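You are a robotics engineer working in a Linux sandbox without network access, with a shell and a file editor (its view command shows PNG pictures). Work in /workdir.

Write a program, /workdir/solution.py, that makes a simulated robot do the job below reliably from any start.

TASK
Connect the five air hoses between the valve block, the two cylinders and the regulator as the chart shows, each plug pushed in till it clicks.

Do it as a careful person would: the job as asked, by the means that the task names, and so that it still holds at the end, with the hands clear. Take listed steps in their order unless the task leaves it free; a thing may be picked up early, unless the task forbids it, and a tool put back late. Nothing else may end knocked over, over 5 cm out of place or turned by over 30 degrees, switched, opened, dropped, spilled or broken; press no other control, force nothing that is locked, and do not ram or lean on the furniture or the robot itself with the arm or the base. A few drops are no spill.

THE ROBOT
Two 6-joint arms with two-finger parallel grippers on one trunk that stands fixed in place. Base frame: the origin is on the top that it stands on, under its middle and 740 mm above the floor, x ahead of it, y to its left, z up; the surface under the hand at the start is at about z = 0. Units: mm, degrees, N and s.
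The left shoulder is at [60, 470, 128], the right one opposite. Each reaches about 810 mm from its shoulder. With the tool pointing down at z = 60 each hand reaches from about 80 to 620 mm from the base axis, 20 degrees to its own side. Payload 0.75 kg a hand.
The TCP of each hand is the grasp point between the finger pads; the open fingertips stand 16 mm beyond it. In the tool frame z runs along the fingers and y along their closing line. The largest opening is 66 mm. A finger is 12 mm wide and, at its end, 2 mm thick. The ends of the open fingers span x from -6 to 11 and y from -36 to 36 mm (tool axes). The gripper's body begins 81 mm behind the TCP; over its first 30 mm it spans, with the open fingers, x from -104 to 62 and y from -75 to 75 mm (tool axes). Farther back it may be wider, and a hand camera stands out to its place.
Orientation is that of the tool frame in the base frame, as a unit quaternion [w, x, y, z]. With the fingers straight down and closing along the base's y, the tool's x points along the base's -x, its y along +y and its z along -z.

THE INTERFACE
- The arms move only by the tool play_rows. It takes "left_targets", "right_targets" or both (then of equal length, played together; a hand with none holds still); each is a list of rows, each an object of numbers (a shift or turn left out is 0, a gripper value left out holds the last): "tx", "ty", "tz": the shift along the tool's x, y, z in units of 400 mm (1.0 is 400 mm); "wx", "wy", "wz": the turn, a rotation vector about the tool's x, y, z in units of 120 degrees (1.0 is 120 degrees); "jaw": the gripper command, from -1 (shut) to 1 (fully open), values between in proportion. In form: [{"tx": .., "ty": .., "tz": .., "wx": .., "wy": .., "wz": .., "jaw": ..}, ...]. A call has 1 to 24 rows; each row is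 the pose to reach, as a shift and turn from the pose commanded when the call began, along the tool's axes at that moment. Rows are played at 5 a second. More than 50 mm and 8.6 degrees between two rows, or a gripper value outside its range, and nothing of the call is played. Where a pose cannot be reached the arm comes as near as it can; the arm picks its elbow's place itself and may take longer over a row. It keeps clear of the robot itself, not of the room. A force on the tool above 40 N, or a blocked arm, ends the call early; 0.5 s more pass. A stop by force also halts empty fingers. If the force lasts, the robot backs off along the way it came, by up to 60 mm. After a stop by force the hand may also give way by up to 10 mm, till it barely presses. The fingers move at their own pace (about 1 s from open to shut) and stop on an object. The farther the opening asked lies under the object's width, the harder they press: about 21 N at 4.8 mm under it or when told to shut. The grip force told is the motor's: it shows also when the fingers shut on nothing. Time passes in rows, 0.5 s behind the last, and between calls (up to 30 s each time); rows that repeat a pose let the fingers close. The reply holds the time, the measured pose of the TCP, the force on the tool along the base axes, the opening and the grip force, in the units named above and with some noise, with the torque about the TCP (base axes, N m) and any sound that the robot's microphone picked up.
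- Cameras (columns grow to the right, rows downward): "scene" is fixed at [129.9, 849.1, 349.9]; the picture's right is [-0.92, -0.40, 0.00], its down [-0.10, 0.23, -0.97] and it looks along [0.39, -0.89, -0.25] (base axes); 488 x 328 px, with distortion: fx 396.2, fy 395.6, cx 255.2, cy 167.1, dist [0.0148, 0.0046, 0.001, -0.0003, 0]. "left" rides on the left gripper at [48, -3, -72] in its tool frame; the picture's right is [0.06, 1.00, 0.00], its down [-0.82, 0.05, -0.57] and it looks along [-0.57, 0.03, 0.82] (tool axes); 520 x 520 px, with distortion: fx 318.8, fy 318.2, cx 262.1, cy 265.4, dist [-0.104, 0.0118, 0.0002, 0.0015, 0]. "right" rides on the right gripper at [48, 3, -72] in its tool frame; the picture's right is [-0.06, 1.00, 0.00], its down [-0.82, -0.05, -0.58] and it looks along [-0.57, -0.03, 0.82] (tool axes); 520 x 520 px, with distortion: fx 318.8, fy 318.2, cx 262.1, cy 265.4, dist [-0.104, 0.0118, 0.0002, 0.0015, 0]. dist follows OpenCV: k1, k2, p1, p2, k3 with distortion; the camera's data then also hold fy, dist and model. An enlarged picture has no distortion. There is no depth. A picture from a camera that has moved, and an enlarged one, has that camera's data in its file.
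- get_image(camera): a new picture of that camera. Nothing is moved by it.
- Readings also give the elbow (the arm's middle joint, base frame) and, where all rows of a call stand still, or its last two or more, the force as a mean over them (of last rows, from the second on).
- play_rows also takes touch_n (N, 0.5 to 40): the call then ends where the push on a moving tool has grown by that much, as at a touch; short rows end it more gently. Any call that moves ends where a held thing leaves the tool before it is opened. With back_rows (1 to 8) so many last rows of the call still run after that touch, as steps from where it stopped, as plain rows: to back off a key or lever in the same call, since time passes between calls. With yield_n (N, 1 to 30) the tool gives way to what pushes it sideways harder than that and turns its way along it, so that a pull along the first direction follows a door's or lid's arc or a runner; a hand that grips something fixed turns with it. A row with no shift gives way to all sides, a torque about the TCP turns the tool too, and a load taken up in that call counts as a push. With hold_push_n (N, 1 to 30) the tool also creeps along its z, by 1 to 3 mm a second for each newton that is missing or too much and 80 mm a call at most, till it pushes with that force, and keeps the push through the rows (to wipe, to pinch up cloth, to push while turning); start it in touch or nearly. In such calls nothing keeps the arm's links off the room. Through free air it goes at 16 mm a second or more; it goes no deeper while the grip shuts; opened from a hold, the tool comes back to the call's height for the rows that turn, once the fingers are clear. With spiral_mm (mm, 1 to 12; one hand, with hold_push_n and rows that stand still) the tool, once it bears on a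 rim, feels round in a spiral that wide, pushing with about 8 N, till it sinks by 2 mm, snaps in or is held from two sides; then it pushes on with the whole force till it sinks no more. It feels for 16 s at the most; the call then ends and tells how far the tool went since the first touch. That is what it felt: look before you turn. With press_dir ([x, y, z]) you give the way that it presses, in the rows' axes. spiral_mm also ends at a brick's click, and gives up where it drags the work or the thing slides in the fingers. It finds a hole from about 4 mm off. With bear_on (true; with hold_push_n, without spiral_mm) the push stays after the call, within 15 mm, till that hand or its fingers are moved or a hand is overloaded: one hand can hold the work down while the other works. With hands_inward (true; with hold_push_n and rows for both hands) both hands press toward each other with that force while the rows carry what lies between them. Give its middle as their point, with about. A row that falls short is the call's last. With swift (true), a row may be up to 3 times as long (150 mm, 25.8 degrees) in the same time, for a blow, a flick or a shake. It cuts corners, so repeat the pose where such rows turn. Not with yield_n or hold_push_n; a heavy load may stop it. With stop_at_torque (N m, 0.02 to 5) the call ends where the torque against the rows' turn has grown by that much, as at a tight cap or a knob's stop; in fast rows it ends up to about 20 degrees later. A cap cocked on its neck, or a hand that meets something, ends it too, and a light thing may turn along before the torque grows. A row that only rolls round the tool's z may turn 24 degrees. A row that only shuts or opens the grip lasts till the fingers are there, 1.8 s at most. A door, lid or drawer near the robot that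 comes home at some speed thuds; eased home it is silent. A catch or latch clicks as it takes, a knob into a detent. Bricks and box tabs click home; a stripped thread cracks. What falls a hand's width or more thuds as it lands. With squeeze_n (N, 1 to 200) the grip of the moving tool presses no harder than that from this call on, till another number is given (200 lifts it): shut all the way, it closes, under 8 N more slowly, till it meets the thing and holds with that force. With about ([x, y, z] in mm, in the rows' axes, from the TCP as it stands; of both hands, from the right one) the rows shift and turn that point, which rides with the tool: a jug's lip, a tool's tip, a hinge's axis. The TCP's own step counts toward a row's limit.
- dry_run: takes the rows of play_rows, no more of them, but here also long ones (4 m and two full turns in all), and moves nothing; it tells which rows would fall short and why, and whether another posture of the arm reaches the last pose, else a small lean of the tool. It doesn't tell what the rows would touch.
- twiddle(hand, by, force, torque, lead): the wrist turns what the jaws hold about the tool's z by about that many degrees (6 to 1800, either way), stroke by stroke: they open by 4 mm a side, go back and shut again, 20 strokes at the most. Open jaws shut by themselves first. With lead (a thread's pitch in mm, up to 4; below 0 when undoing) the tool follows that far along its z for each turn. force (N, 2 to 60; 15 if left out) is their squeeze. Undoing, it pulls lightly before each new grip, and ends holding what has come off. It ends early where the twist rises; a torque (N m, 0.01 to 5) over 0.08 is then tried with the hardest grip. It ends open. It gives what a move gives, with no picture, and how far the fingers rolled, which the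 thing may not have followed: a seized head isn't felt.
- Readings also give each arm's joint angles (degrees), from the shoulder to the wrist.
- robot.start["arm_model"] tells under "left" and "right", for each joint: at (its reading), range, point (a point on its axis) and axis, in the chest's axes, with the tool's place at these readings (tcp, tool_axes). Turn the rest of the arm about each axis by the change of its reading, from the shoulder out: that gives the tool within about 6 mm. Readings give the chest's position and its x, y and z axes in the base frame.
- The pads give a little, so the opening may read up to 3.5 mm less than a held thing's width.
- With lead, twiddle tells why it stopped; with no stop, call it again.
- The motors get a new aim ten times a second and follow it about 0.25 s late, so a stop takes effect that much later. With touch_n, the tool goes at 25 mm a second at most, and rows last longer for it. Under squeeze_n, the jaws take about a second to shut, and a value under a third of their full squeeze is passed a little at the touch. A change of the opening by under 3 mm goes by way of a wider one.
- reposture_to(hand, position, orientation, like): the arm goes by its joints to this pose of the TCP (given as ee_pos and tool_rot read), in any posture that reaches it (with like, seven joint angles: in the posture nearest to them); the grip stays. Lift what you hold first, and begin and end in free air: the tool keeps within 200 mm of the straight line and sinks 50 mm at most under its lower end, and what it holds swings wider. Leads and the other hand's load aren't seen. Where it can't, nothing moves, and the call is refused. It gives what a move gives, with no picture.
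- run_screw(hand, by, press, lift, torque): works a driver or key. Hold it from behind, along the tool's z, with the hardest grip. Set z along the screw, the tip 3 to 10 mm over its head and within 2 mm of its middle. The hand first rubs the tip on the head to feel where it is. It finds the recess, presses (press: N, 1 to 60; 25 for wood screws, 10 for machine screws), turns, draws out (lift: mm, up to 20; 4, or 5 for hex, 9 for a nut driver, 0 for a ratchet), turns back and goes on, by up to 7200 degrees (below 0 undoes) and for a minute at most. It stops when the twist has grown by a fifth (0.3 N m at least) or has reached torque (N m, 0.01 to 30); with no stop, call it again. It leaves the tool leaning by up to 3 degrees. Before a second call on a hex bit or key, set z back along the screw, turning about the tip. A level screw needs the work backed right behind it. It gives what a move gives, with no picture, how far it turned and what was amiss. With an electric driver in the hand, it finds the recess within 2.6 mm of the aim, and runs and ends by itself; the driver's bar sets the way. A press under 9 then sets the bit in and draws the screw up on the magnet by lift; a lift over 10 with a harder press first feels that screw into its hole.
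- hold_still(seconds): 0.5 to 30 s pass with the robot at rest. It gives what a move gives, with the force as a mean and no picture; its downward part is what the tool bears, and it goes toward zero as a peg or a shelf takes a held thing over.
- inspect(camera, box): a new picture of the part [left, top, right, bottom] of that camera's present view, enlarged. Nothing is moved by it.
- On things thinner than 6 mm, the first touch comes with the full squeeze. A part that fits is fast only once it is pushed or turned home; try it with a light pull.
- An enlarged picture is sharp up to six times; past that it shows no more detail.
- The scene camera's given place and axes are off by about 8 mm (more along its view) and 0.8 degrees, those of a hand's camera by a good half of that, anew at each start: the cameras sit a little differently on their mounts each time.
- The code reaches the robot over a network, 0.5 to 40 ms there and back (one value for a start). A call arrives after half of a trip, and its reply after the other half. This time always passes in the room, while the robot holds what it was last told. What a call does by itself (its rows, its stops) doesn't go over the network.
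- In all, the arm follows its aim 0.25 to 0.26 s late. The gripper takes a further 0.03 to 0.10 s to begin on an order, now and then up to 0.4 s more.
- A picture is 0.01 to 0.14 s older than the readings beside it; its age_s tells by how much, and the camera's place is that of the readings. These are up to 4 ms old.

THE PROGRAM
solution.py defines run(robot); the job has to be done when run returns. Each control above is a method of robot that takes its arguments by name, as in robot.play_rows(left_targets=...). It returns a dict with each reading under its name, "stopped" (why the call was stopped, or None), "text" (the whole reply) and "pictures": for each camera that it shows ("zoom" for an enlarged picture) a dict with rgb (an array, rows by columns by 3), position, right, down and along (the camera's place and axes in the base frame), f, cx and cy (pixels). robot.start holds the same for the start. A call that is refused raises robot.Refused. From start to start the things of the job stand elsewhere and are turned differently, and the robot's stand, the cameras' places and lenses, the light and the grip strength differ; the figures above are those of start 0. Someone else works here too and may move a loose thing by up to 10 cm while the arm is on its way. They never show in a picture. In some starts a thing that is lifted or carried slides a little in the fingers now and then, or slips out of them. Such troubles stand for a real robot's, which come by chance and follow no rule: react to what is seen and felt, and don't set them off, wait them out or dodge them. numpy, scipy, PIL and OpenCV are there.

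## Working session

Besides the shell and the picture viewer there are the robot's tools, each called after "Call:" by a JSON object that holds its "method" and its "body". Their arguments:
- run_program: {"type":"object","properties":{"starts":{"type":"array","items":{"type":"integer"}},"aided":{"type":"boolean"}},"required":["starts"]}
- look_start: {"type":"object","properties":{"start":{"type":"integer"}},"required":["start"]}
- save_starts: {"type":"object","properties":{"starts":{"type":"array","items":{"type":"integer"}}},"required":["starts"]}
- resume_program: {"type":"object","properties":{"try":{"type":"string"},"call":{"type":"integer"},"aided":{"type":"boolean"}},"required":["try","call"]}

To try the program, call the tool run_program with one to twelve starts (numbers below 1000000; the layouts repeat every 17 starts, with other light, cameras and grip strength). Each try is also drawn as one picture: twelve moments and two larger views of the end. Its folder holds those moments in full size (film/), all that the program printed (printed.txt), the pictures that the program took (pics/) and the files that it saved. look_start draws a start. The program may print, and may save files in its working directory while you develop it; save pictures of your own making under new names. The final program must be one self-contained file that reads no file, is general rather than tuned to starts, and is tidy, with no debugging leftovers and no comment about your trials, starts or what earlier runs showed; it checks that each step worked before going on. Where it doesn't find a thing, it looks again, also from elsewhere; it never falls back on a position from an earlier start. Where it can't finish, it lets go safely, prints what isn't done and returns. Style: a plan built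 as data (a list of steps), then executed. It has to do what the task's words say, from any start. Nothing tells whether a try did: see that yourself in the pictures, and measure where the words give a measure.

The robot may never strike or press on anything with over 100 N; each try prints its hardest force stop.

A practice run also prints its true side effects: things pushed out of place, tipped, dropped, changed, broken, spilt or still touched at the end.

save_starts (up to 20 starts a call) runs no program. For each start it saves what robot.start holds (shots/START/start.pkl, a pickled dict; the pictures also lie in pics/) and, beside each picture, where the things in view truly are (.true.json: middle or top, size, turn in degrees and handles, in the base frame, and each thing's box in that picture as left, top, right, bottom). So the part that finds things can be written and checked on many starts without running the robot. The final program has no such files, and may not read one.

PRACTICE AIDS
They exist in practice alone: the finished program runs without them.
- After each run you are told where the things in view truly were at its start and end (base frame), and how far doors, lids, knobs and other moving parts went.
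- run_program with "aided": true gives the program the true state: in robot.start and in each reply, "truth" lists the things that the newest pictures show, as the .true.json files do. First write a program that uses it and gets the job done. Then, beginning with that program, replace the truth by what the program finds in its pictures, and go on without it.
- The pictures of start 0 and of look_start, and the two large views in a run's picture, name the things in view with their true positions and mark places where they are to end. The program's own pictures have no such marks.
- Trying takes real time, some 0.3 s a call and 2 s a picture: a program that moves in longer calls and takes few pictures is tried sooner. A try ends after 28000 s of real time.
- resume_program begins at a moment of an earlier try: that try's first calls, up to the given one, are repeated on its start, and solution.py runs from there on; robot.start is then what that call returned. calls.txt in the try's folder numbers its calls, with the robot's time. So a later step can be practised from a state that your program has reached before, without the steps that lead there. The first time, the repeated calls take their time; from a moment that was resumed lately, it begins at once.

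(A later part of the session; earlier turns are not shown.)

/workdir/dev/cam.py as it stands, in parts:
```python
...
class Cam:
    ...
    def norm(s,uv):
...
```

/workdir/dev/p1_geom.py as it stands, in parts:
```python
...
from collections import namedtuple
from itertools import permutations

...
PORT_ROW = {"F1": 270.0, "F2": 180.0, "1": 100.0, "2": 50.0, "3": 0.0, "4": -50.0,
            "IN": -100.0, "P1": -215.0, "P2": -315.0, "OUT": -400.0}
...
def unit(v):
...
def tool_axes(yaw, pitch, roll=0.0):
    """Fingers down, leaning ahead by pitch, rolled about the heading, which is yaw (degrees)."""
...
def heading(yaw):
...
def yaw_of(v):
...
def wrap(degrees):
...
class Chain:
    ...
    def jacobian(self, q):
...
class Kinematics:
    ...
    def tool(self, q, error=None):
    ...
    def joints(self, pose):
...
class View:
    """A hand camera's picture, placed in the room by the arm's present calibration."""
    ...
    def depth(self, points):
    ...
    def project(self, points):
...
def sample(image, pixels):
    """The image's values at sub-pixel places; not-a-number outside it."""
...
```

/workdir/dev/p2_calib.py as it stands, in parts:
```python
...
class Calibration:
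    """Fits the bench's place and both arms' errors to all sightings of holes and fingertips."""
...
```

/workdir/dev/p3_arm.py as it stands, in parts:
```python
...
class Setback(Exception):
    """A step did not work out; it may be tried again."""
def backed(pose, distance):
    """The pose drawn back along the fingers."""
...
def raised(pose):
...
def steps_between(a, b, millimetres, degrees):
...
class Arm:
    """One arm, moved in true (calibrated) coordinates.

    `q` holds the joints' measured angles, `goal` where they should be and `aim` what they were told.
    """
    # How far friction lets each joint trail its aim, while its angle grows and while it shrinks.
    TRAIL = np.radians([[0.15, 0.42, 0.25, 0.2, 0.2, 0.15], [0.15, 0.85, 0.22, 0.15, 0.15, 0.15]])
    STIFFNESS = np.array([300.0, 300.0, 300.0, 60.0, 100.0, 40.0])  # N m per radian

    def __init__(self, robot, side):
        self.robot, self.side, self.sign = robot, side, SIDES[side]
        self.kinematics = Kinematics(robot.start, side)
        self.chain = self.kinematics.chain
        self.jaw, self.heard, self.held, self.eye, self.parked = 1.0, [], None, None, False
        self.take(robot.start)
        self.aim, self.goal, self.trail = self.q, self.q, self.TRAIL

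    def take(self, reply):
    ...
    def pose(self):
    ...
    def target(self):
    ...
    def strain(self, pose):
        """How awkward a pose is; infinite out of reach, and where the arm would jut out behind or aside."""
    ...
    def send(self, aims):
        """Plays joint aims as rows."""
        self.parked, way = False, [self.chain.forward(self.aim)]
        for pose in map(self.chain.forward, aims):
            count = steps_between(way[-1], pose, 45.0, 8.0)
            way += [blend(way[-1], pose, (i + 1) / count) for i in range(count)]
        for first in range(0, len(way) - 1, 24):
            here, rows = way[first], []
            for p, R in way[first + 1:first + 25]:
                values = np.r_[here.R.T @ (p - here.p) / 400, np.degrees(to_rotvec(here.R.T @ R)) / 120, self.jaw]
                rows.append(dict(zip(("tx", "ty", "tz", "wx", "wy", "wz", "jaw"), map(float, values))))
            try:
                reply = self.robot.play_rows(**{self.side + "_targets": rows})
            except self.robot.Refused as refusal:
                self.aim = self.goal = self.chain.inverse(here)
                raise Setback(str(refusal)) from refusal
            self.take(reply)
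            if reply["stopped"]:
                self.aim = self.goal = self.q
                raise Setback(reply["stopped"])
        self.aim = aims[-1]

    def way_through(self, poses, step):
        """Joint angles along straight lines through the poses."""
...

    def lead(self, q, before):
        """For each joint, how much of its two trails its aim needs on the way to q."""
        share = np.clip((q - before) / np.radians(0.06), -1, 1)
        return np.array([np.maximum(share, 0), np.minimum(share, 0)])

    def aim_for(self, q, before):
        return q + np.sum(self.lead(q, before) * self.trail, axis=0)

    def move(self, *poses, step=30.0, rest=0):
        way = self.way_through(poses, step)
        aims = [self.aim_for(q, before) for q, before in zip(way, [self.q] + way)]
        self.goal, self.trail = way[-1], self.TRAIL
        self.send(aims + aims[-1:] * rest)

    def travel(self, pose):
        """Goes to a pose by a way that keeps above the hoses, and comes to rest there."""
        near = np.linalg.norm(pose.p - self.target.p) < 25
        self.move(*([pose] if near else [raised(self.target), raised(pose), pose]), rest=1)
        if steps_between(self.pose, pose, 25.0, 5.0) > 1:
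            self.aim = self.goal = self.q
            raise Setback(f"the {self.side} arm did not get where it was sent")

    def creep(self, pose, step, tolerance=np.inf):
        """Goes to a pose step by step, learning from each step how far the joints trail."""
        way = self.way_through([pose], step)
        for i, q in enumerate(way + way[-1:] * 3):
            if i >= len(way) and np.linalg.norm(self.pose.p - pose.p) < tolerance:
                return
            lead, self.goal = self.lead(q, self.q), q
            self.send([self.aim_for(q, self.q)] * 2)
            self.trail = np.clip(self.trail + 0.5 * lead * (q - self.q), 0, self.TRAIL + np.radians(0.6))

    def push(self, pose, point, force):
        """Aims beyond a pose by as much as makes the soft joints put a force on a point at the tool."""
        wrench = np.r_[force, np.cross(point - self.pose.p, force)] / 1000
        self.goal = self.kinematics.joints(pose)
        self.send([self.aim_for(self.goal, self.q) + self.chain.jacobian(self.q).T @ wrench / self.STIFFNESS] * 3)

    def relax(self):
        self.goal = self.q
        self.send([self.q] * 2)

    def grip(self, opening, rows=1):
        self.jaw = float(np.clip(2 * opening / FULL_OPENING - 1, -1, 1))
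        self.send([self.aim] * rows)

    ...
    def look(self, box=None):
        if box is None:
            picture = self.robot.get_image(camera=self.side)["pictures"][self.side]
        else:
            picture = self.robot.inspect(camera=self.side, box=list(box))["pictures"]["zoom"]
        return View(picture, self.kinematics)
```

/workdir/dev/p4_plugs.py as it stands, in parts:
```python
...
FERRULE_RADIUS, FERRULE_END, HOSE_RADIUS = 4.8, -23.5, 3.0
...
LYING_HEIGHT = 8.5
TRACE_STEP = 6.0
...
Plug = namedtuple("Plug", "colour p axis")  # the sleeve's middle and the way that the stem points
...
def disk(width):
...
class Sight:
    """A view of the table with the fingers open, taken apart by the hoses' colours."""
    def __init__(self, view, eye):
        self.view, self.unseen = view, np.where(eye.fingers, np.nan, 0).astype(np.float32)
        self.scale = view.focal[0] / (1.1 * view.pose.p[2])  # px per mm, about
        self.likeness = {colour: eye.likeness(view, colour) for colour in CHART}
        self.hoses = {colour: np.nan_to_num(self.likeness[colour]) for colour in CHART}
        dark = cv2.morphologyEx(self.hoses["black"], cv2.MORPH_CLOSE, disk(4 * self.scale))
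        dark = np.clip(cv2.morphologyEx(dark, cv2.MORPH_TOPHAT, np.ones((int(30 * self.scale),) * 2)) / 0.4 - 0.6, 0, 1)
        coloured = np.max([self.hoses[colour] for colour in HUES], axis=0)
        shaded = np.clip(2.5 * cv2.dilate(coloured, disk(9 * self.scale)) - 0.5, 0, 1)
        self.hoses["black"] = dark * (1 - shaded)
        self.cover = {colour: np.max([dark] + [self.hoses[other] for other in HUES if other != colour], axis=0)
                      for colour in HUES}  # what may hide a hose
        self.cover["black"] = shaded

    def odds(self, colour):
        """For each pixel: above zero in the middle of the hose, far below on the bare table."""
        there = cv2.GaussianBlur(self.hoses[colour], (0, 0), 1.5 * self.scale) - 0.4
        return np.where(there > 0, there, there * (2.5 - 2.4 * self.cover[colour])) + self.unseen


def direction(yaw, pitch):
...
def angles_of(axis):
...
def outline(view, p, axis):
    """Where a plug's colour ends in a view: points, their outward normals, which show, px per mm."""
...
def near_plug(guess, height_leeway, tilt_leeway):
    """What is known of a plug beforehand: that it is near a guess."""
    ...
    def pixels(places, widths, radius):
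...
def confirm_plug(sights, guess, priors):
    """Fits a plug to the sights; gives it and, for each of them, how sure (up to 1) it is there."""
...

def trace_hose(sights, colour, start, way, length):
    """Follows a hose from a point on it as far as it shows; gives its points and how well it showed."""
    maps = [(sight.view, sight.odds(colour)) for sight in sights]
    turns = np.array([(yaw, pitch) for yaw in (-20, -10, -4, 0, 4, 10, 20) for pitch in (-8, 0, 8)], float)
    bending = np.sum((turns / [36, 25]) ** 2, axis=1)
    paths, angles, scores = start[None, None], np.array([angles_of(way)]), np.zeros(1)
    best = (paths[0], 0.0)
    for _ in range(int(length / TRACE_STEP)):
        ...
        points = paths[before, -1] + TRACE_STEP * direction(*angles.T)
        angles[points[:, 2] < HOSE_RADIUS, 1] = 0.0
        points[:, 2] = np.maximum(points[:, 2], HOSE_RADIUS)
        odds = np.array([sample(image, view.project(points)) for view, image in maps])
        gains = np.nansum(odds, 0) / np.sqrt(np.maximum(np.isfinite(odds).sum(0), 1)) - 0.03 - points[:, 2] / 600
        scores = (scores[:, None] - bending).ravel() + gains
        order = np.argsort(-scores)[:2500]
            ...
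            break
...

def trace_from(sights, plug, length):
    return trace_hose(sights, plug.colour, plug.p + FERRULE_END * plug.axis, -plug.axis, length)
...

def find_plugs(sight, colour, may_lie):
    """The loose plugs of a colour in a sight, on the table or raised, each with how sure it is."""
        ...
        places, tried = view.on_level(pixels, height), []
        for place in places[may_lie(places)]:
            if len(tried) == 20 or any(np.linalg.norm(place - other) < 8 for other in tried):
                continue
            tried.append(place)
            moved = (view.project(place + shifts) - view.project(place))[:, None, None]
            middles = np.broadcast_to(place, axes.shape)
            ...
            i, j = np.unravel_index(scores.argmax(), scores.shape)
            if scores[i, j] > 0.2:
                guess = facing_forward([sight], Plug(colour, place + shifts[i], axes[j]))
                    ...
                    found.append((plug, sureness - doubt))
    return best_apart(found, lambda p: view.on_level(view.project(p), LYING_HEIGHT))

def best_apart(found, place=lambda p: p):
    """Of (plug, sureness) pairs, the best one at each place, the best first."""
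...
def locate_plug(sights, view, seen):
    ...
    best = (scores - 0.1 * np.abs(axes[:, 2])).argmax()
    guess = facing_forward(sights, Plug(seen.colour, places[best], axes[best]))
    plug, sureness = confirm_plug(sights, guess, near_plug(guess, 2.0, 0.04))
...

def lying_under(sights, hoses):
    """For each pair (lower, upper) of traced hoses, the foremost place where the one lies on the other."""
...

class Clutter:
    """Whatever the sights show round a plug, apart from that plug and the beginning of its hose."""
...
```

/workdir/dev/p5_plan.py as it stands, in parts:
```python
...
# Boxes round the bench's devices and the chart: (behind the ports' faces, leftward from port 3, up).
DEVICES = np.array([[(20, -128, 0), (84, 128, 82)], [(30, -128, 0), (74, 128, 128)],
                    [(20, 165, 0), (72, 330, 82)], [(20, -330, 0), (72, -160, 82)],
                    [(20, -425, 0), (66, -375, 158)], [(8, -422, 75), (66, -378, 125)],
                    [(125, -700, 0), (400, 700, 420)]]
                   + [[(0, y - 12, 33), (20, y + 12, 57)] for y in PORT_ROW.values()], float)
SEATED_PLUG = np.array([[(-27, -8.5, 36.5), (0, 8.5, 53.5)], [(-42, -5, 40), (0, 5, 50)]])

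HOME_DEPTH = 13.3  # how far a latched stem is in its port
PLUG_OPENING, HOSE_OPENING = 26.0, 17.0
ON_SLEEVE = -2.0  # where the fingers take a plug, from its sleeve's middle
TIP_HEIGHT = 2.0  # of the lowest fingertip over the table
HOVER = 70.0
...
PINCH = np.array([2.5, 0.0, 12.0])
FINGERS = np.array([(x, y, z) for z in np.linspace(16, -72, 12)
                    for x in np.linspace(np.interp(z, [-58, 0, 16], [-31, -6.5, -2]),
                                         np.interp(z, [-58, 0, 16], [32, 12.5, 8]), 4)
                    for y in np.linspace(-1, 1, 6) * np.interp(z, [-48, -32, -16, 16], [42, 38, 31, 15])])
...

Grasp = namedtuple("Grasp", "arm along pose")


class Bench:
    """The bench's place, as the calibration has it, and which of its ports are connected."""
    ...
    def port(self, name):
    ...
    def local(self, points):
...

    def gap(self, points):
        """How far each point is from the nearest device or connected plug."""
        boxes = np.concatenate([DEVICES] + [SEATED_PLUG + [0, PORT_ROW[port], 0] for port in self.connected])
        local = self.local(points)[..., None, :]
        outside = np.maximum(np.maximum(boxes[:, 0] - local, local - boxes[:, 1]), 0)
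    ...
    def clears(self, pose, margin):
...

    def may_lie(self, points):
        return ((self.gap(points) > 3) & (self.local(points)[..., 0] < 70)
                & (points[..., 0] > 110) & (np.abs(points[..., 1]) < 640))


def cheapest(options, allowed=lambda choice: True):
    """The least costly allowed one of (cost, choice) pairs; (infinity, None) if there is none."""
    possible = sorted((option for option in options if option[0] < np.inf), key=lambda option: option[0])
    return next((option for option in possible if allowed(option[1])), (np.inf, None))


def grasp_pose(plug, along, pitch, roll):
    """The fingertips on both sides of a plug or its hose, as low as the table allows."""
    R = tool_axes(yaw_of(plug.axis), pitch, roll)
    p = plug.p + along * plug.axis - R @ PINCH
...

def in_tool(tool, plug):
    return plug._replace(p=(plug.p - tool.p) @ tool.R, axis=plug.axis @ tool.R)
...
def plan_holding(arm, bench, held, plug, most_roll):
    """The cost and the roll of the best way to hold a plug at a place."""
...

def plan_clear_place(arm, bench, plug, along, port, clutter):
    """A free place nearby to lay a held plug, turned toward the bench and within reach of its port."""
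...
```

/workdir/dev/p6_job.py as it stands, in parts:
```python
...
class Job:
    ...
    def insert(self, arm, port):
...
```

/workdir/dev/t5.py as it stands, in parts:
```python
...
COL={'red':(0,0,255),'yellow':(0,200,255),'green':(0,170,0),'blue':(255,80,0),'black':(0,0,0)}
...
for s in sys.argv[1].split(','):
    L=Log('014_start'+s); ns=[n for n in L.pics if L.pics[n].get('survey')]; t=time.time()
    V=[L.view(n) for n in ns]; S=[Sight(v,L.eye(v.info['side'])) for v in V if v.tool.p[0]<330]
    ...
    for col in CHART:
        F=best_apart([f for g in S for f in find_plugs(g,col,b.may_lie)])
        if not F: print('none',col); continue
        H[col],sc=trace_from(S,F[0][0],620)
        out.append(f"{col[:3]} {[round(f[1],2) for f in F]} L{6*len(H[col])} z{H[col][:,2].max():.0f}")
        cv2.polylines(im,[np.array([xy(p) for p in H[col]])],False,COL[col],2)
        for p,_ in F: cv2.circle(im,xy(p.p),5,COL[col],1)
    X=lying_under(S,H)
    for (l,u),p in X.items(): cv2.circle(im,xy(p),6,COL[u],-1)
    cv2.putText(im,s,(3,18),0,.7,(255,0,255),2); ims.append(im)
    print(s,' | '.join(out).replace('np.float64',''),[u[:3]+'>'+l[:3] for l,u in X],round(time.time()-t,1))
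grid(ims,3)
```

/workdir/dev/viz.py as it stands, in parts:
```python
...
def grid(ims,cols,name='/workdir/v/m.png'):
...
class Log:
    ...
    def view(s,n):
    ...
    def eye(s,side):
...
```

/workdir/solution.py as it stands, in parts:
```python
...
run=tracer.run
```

View /workdir/v/m.png

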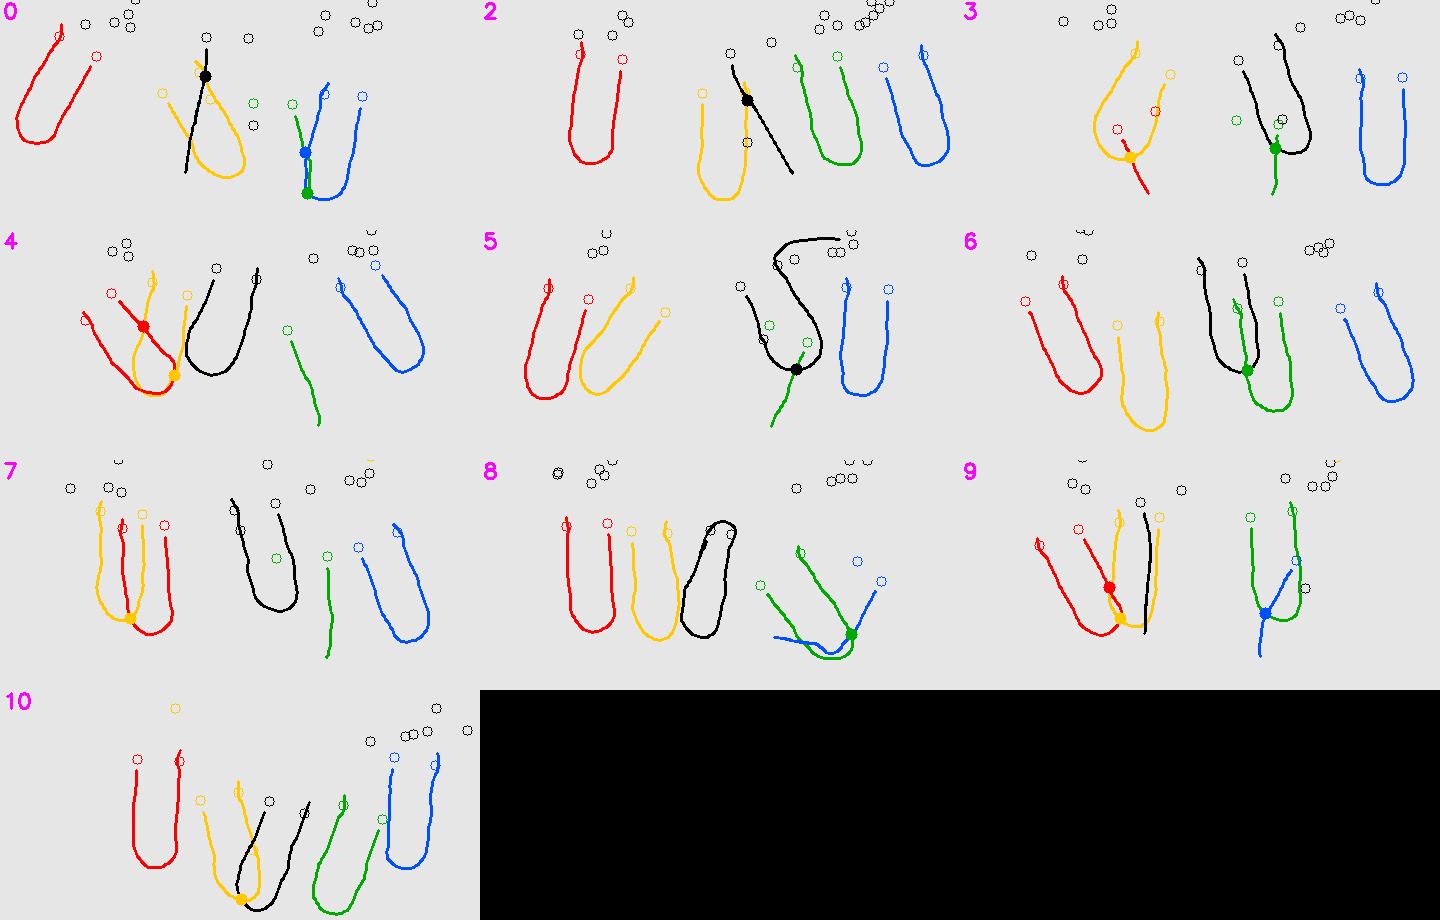

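```bash
cd /workdir; cat > dev/ed.py <<'E'
def sub(f,a,b):
    f='/workdir/dev/'+f; s=open(f).read(); assert s.count(a)==1,(f,a[:60],s.count(a)); open(f,'w').write(s.replace(a,b))
def cut(f,a,b,new):
    """replaces from the start of a up to the start of b"""
    f='/workdir/dev/'+f; s=open(f).read(); assert s.count(a)==1,(f,a,s.count(a)); i=s.index(a); j=len(s) if b is None else s.index(b,i+1); open(f,'w').write(s[:i]+new+s[j:])
E
cd dev; python3 - <<'E'
from ed import *
f='p4_plugs.py'
sub(f,'def trace_hose(sights, colour, start, way, length):','def trace_hose(sights, colour, start, way, length, highest):')
sub(f,'''        angles[points[:, 2] < HOSE_RADIUS, 1] = 0.0
        points[:, 2] = np.maximum(points[:, 2], HOSE_RADIUS)
''','''        angles[(points[:, 2] < HOSE_RADIUS) | (points[:, 2] > highest), 1] = 0.0
        points[:, 2] = np.clip(points[:, 2], HOSE_RADIUS, highest)
''')
sub(f,'''- 0.03 - points[:, 2] / 600
        scores = (scores[:, None] - bending).ravel() + gains''','''- 0.03
        scores = (scores[:, None] - bending).ravel() + gains - points[:, 2] / 600 - (angles[:, 1] / 70) ** 2''')
cut(f,'def trace_from','def find_plugs','''def trace_from(sights, plug, length, highest=110.0):
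    return trace_hose(sights, plug.colour, plug.p + FERRULE_END * plug.axis, -plug.axis, length, highest)


def facing_forward(sights, plug):
    """The plug, turned so that it points away from its hose; in doubt, toward the bench."""
    both = [plug, plug._replace(axis=-plug.axis)]
    return max(both, key=lambda plug: trace_from(sights, plug, 36.0, plug.p[2] + 10)[1] + 0.3 * plug.axis[0])


''')
sub(f,'''    def odds(self, colour):
        """For each pixel: above zero in the middle of the hose, far below on the bare table."""
        there = cv2.GaussianBlur(self.hoses[colour], (0, 0), 1.5 * self.scale) - 0.4
        return np.where(there > 0, there, there * (2.5 - 2.4 * self.cover[colour])) + self.unseen
''','''        self.unbroken = dict(self.hoses, black=dark)
        self.odds = {}  # above zero in the middle of a hose, far below on the bare table
        for colour, cover in self.cover.items():
            there = cv2.GaussianBlur(self.hoses[colour], (0, 0), 1.5 * self.scale) - 0.4
            self.odds[colour] = np.where(there > 0, there, there * (2.5 - 2.4 * cover)) + self.unseen
''')
sub(f,'''        self.cover["black"] = shaded

''','''        self.cover["black"] = shaded
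''')
sub(f,'''    maps = [(sight.view, sight.odds(colour)) for sight in sights]
''','')
sub(f,'''[sample(image, view.project(points)) for view, image in maps]''','''[sample(sight.odds[colour], sight.view.project(points)) for sight in sights]''')
sub(f,'places[may_lie(places)]','places[may_lie(places, view.pose.p)]')
sub(f,'''            tried.append(place)
''','''            if any(sureness > 0.75 and np.linalg.norm(view.project(plug.p) - view.project(place)) < 15 * sight.scale
                   for plug, sureness in found):
                continue
            tried.append(place)
''')
cut(f,'def lying_under','class Clutter','''def find_crossings(sights, hoses):
    """Where two traced hoses cross: (upper colour, lower colour, place). The upper one shows unbroken."""
    def showing(colour, points):
        values = [sample(cv2.dilate(sight.unbroken[colour], disk(3)) + sight.unseen, sight.view.project(points)).min()
                  for sight in sights]
        return np.minimum(values, 0.7)

    fine = [(colour, np.linspace(points[:-1], points[1:], 4, endpoint=False, axis=1).reshape(-1, 3)) for colour, points in hoses]
    crossings = []
    for (first, a), (second, b) in combinations(fine, 2):
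        apart = np.linalg.norm(a[:, None, :2] - b[:, :2], axis=2)
        if first == second or not apart.size:
            continue
        count, labels = cv2.connectedComponents((apart < 9).astype(np.uint8))
        for i, j in (np.nonzero(labels == label) for label in range(1, count)):
            lead = np.nansum(showing(first, a[np.unique(i)]) - showing(second, b[np.unique(j)]))
            if apart[i, j].min() < 3 and abs(lead) > 0.25:
                crossings.append(((first, second) if lead > 0 else (second, first)) + (a[i].mean(0),))
    return crossings


''')
sub('p1_geom.py','import permutations','import combinations')
cut('p5_plan.py','    def may_lie','def cheapest','''    def may_lie(self, points, seen_from=None):
        """Whether a plug could be at each of the points and, if a camera's place is given, show there."""
        may = (self.gap(points) > 3) & (self.local(points)[..., 0] < 50) & (points[..., 0] > 110) & (np.abs(points[..., 1]) < 640)
        if seen_from is not None:
            way = points[:, None] + unit(seen_from - points)[:, None] * np.arange(10.0, 130, 10)[:, None]
            may &= self.gap(way, DEVICES[:len(BODIES)]).min(-1) > 0
        return may


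''')
cut('p5_plan.py','    def gap(self','        local = self.local(points)[..., None','''    def gap(self, points, boxes=None):
        """How far each point is from the nearest of some boxes, or else device, port or connected plug."""
        if boxes is None:
            boxes = np.concatenate([BODIES] + [PORT_BOX + [0, y, 0] for y in PORT_ROW.values()]
                                   + [SEATED_PLUG + [0, PORT_ROW[port], 0] for port in self.connected])
''')
sub('p5_plan.py','DEVICES[:len(BODIES)]','BODIES')
cut('p5_plan.py','DEVICES = np','SEATED_PLUG = ','''BODIES = np.array([[(20, -128, 0), (84, 128, 82)], [(30, -128, 0), (74, 128, 128)],
                   [(20, 165, 0), (72, 330, 82)], [(20, -330, 0), (72, -160, 82)],
                   [(20, -425, 0), (66, -375, 158)], [(8, -422, 75), (66, -378, 125)],
                   [(125, -700, 0), (400, 700, 420)]], float)
PORT_BOX = np.array([[(0, -12, 33), (20, 12, 57)]])
''')
sub('t5.py',"H={};","H=[];")
cut('t5.py',"        H[col],sc","        for p,_ in F","""        for p,su in F[:2]:
            h,sc=trace_from(S,p,260,25.0); H.append((col,h)); cv2.polylines(im,[np.array([xy(p) for p in h])],False,COL[col],2)
        out.append(f"{col[:3]} {[round(f[1],2) for f in F[:5]]}")
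""")
cut('t5.py',"    X=lying","    cv2.putText","""    X=find_crossings(S,H)
    for u,l,p in X: cv2.circle(im,xy(p),6,COL[u],-1)
""")
sub('t5.py',"for l,u in X]","for u,l,_ in X]")
sub('t5.py',"' | '.join(out).replace('np.float64','')","out[3].replace('np.float64','')")
E
cd ..; python3 dev/t5.py 0,2,3,4,5,7,8,9,10
```

```text
0 bla [(1.0), (0.98), (0.51), (0.5), (0.5)] ['bla>yel', 'bla>yel', 'bla>yel', 'bla>gre'] 40.0
2 bla [(1.0), (1.0), (0.63), (0.55), (0.5)] ['bla>yel'] 36.3
3 bla [(1.0), (0.95), (0.54), (0.52), (0.51)] ['yel>red', 'gre>bla'] 44.5
4 bla [(1.0), (0.91), (0.55), (0.54), (0.49)] ['yel>red', 'yel>red', 'red>yel', 'yel>red', 'yel>red'] 39.7
5 bla [(0.95), (0.91), (0.54), (0.5), (0.47)] ['bla>gre', 'bla>gre', 'bla>gre'] 41.7
7 bla [(1.0), (1.0), (0.58), (0.5), (0.5)] ['yel>red', 'yel>red', 'gre>bla', 'gre>bla'] 37.7
8 bla [(0.95), (0.89), (0.56), (0.52), (0.5)] ['gre>blu', 'gre>blu', 'gre>blu'] 34.6
9 bla [(1.0), (0.93), (0.56), (0.53), (0.47)] ['yel>red', 'yel>red', 'bla>yel', 'red>yel', 'yel>red', 'yel>red', 'blu>gre', 'blu>gre'] 31.7
10 bla [(1.0), (0.59), (0.57), (0.54), (0.52)] ['yel>bla', 'bla>yel', 'yel>bla'] 31.3
```

View /workdir/v/m.png

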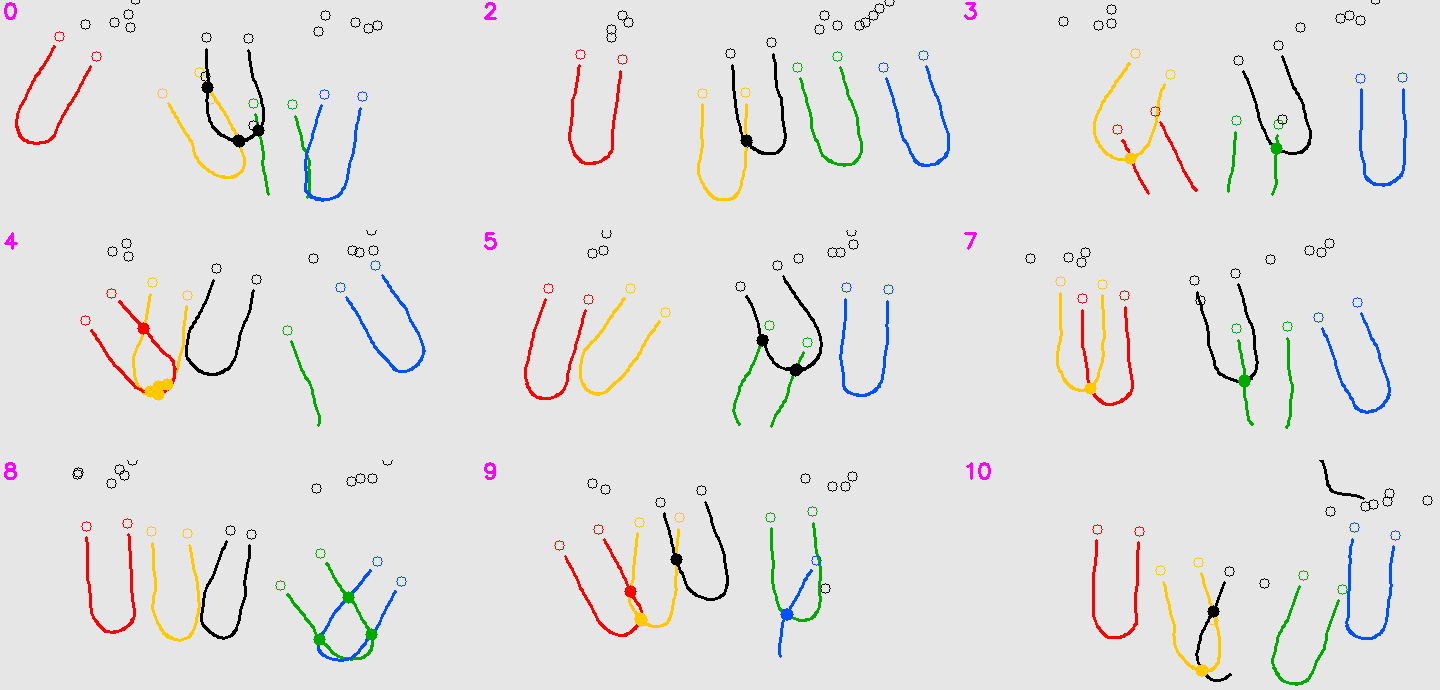

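```bash
cd /workdir; cat > /tmp/a.py <<'E'
import sys; sys.path.insert(0,'/workdir/dev')
from viz import *
import cProfile,pstats
def main():
  ims=[]
  for s in '2','9','10':
    L=Log('014_start'+s); ns=[n for n in L.pics if L.pics[n].get('survey')]
    V=[L.view(n) for n in ns]; c=Calibration({}); c.bench=V[0].info['bench']; b=Bench(c)
    for v in V:
        g=Sight(v,L.eye(v.info['side']))
        for p,su in find_plugs(g,'black',b.may_lie):
            if su<0.45: continue
            cc=v.project(p.p); k=130/(70*v.focal[0]/v.depth(p.p)); M=np.array([[-k,0,65+k*cc[0]],[0,-k,65+k*cc[1]]]); im=cv2.warpAffine(v.rgb[...,::-1].copy(),M,(130,130),flags=cv2.INTER_CUBIC)
            o=outline(v,p.p,p.axis)
            for q in o.pixels[o.shown]: cv2.circle(im,tuple(np.round(M@[*q,1]).astype(int).tolist()),1,(255,0,255),-1)
            cv2.putText(im,f"{su:.2f} t{trace_from([g],p,36.,p.p[2]+10)[1]:.1f} z{p.p[2]:.0f}",(2,12),0,.42,(0,255,255),1); cv2.putText(im,f"x{b.local(p.p)[0]:.0f}",(2,125),0,.42,(0,255,255),1); ims.append((su,im))
  ims.sort(key=lambda e:e[0]); grid([i for _,i in ims][-40:],10)
cProfile.run('main()','/tmp/prof'); pstats.Stats('/tmp/prof').sort_stats('cumtime').print_stats(14)
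E
python3 /tmp/a.py | grep -E "dev/p" | cut -c1-130
```

```text
       24    0.148    0.006  143.229    5.968 /workdir/dev/p4_plugs.py:266(find_plugs)
      339    0.039    0.000   82.114    0.242 /workdir/dev/p4_plugs.py:218(confirm_plug)
    16827   14.809    0.001   80.294    0.005 /workdir/dev/p4_plugs.py:84(outline)
      339    0.043    0.000   79.984    0.236 /workdir/dev/p4_plugs.py:159(fit_plug)
    15933    0.421    0.000   75.802    0.005 /workdir/dev/p4_plugs.py:163(outlines)
     1017    0.245    0.000   70.793    0.070 /workdir/dev/p1_geom.py:74(robust_fit)
    14238    0.337    0.000   70.271    0.005 /workdir/dev/p4_plugs.py:170(residuals)
    14577    0.462    0.000   70.039    0.005 /workdir/dev/p4_plugs.py:166(misses)
   412543   11.382    0.000   41.553    0.000 /workdir/dev/p1_geom.py:220(project)
   418303   23.215    0.000   30.479    0.000 /workdir/dev/p1_geom.py:193(distorted)
      516    1.773    0.003   29.135    0.056 /workdir/dev/p4_plugs.py:118(agreement)
```

View /workdir/v/m.png

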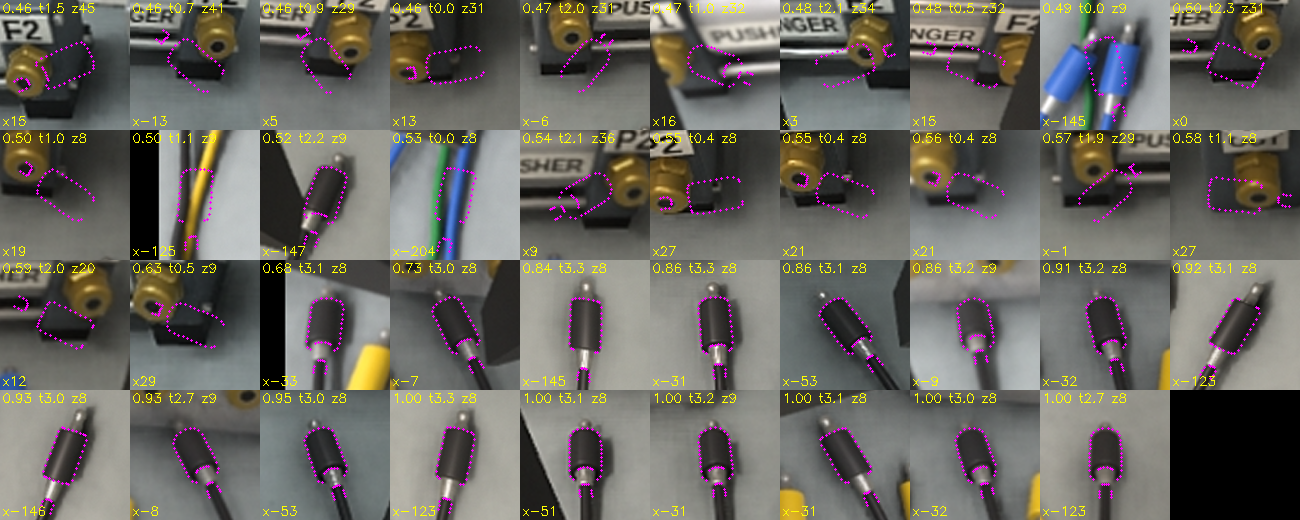

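```bash
cd /workdir/dev; python3 - <<'E'
from ed import *
f='p4_plugs.py'
cut(f,'def facing_forward','def find_plugs','''def facing_forward(sights, plug):
    """The plug, turned so that it points away from its hose, and how well (up to 1) that hose shows."""
    both = [plug, plug._replace(axis=-plug.axis)]
    showing = [trace_from(sights, plug, 48.0, plug.p[2] + 10)[1] / 3 for plug in both]
    best = int(showing[1] > showing[0] + 0.2 * plug.axis[0])
    return both[best], min(showing[best], 1.0)


''')
sub(f,'def find_plugs(sight, colour, may_lie):','def find_plugs(sight, colour, bench):')
sub(f,'places[may_lie(places, view.pose.p)]','places[bench.may_lie(places) & bench.in_sight(places, view.pose.p)]')
cut(f,'            if scores[i, j] > 0.2:','    return best_apart(found, lambda','''            if scores[i, j] < 0.22:
                continue
            guess, hose = facing_forward([sight], Plug(colour, place + shifts[i], axes[j]))
            if bench.has_room_for(guess) and scores[i, j] + 0.3 * hose > 0.35:
                plug, (sureness,) = confirm_plug([sight], guess, near_plug(guess, *leeways))
                sureness = sureness * (0.7 + 0.3 * hose) - doubt
                if sureness > 0.35 and plug.p[2] > LYING_HEIGHT - 3:
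                    found.append((plug, sureness))
''')
sub(f,'    guess = facing_forward(sights, Plug(seen.colour','    guess, _ = facing_forward(sights, Plug(seen.colour')
sub('t5.py','find_plugs(g,col,b.may_lie)','find_plugs(g,col,b)')

f='p3_arm.py'
sub(f,'''    `q` holds the joints' measured angles, `goal` where they should be and `aim` what they were told.
''','''    `q` holds the joints' measured angles, `goal` where they should be and `aim` what they were told;
    `bias` is what their aims need against the load that the hand now bears.
''')
sub(f,'''        self.aim, self.goal, self.trail = self.q, self.q, self.TRAIL
''','''        self.aim, self.goal, self.bias = self.q, self.q, np.zeros(6)
''')
sub(f,'''            if reply["stopped"]:
                self.aim = self.goal = self.q
''','''            if reply["stopped"]:
                self.aim, self.goal, self.bias = self.q, self.q, np.zeros(6)
''')
cut(f,'    def lead(self','    def grip(self','''    def aim_for(self, q, before):
        share = np.clip((q - before) / np.radians(0.06), -1, 1)
        return q + self.bias + share * np.where(share > 0, *self.TRAIL)

    def move(self, *poses, step=30.0, rest=0):
        way = self.way_through(poses, step)
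        aims = [self.aim_for(q, before) for q, before in zip(way, [self.q] + way)]
        self.goal = way[-1]
        self.send(aims + aims[-1:] * rest)

    def travel(self, pose):
        """Goes to a pose by a way that keeps above the hoses, and comes to rest there."""
        near = np.linalg.norm(pose.p - self.target.p) < 25
        self.bias = np.zeros(6)
        self.move(*([pose] if near else [raised(self.target), raised(pose), pose]), rest=1)
        if steps_between(self.pose, pose, 25.0, 5.0) > 1:
            self.relax()
            raise Setback(f"the {self.side} arm did not get where it was sent")

    def creep(self, pose, step, tolerance):
        """Goes to a pose step by step, making up for what the joints lag; tells how far off it ends."""
        way = self.way_through([pose], step)
        for i, q in enumerate(way + way[-1:] * 4):
            if i >= len(way) and np.linalg.norm(self.pose.p - pose.p) < tolerance:
                break
            self.goal = q
            self.send([self.aim_for(q, self.q)] * 2)
            self.bias = np.clip(self.bias + 0.55 * (q - self.q), -self.MOST_BIAS, self.MOST_BIAS)
        return np.linalg.norm(self.pose.p - pose.p)

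    def push(self, pose, point, force):
        """Aims beyond a pose by as much as makes the soft joints put a force on a point at the tool."""
        wrench = np.r_[force, np.cross(point - self.pose.p, force)] / 1000
        self.goal = self.kinematics.joints(pose)
        self.send([self.aim_for(self.goal, self.q) + self.chain.jacobian(self.q).T @ wrench / self.STIFFNESS] * 3)

    def relax(self):
        self.goal, self.bias = self.q, np.zeros(6)
        self.send([self.q] * 2)

''')
sub(f,'''    STIFFNESS = np''','''    MOST_BIAS = np.radians([0.8, 1.0, 1.0, 1.5, 1.5, 1.5])
    STIFFNESS = np''')
sub(f,'''        return View(picture, self.kinematics)
''','''        return View(picture, self.kinematics)

    def see(self):
        return Sight(self.look(), self.eye)
''')

f='p5_plan.py'
cut(f,'    def may_lie','def cheapest','''    def may_lie(self, points):
        return ((self.gap(points) > 3) & (self.local(points)[..., 0] < 50)
                & (points[..., 0] > 110) & (np.abs(points[..., 1]) < 640))

    def in_sight(self, points, camera):
        way = points[:, None] + unit(camera - points)[:, None] * np.arange(10.0, 130, 10)[:, None]
        return self.gap(way, BODIES).min(-1) > 0

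    def has_room_for(self, plug):
        """Whether a plug is outside the devices, with its hose leading out in front of them."""
        return self.gap(plug.p + 18 * plug.axis, BODIES) > 0 and self.local(plug.p - 45 * plug.axis)[0] < -12


''')
cut(f,'def grasp_pose','def in_tool','''def grasp_pose(point, axis, pitch, roll, sink):
    """The fingertips on both sides of a point of a plug or hose, `sink` lower where the table allows."""
    R = tool_axes(yaw_of(axis), pitch, roll)
    p = point - R @ PINCH - sink * UP
    return Pose(p + UP * max(TIP_HEIGHT - p[2] - (FINGERS @ R[2]).min(), 0), R)


def plan_grasp(arm, bench, hold):
    """The cost and the pose of the best way to take hold of a plug or hose."""
    axis = -hold.axis if hold.kind != "sleeve" and abs(yaw_of(hold.axis)) > 100 else hold.axis
    tilt, options = angles_of(axis)[1], []
    for pitch in range(10, 56, 5):
        for roll in (0, 6, -6, 12, -12):
            pose = grasp_pose(hold.p, axis, pitch, roll, 4.0 * (hold.kind == "hose"))
            if hold.kind != "sleeve" or 17 < pitch - tilt < 43:
                options.append((arm.strain(pose) + 0.3 * arm.strain(backed(pose, HOVER)) + (roll / 7) ** 2
                                + ((pitch - 30 - 0.7 * tilt) / 8) ** 2, pose))
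    return cheapest(options, lambda pose: bench.clears(pose, 2.5))


def holds_along(plug, hose):
    """The places where a plug and its traced hose may be taken, from the sleeve back."""
    holds = []
    if plug is not None:
        holds += [Hold("sleeve", plug.p + ON_SLEEVE * plug.axis, plug.axis, 0.0),
                  Hold("ferrule", plug.p - 21.5 * plug.axis, plug.axis, 21.5)]
    return holds + [Hold("hose", hose[i], unit(hose[i - 2] - hose[i + 2]), i * TRACE_STEP - FERRULE_END)
                    for i in range(2, min(len(hose) - 2, 24), 2)]


def crowding(clutter, hold):
    """What the things cost that are beside a hold, and a little of that for those above it."""
    width, z = OPENING[hold.kind] + 7, hold.p[2]
    return (25 * clutter.share(hold.p, hold.axis, 18, width, [max(z - 5, HOSE_RADIUS), z + 1, z + 7])
            + 7 * clutter.share(hold.p - 12 * hold.axis, hold.axis, 30, width, z + np.arange(13, 50, 6)))


''')
cut(f,'PLUG_OPENING, HOSE','ON_SLEEVE =','''OPENING = {"sleeve": 26.0, "ferrule": 22.0, "hose": 18.0}
''')
sub(f,'''Grasp = namedtuple("Grasp", "arm along pose")
''','''Hold = namedtuple("Hold", "kind p axis behind")  # a place to take, so far behind the sleeve's middle
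Grasp = namedtuple("Grasp", "arm hold pose")
''')
cut(f,'def plan_clear_place',None,'''def plan_clear_place(arm, bench, hold, port, clutter, least):
    """A free place for the held part of a hose, such that its plug faces the bench in the open."""
    yaw = yaw_of(hold.axis)
    axis = heading(yaw - np.clip(wrap(yaw - yaw_of(bench.inward)), -50, 50) * 0.8)
    ahead, heights = min(hold.behind, 60.0), np.arange(HOSE_RADIUS, 50, 7)
    best, options = bench.port(port) - 110 * bench.inward, []
    for distance in np.arange(least, 140.0, 22.0):
        for way in direction(np.arange(0.0, 360.0, 22.5), 0.0):
            after = np.r_[hold.p[:2], hold.p[2] if hold.p[2] < LYING_HEIGHT else LYING_HEIGHT] + distance * way + 2 * UP
            plug = after + ahead * axis
            if bench.local(plug)[0] < -65 and after[0] > 200:
                options.append((10 * clutter.share(plug, axis, 50, 50, heights) + distance / 200
                                + 3 * clutter.share((hold.p + after) / 2, way, distance, 20, heights[:3])
                                + np.linalg.norm(plug - best) / 250 + 0.4 * way @ hold.axis,
                                arm.held._replace(p=after, axis=axis)))
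    return cheapest(options, lambda place: plan_holding(arm, bench, arm.held, place, 12)[0] < np.inf)[1]
''')
E
grep -n "def holding" -A8 p5_plan.py | head -12; python3 t5.py 2,9,10
```

```text
137:def holding(held, plug, roll):
138-    """The tool's pose that puts a held plug at the place of `plug`, whose axis is level."""
139-    side = unit(np.array([0.0, 1.0, 0.0]) - held.axis * held.axis[1]) * -np.sign(held.axis[0])
140-    frame = np.array([held.axis, side, np.cross(held.axis, side)])
141-    R = turn(2, np.radians(yaw_of(plug.axis))) @ turn(0, np.radians(roll)) @ frame
142-    return Pose(plug.p - R @ held.p, R)
143-
144-
145-def plan_holding(arm, bench, held, plug, most_roll):
2 bla [(1.0), (1.0)] ['bla>yel'] 26.5
9 bla [(1.0), (0.93)] ['yel>red', 'yel>red', 'bla>yel', 'red>yel', 'yel>red', 'yel>red', 'blu>gre', 'blu>gre'] 21.7
10 bla [(1.0), (0.52)] ['yel>bla', 'yel>bla', 'bla>yel', 'yel>bla', 'yel>bla'] 21.5
```

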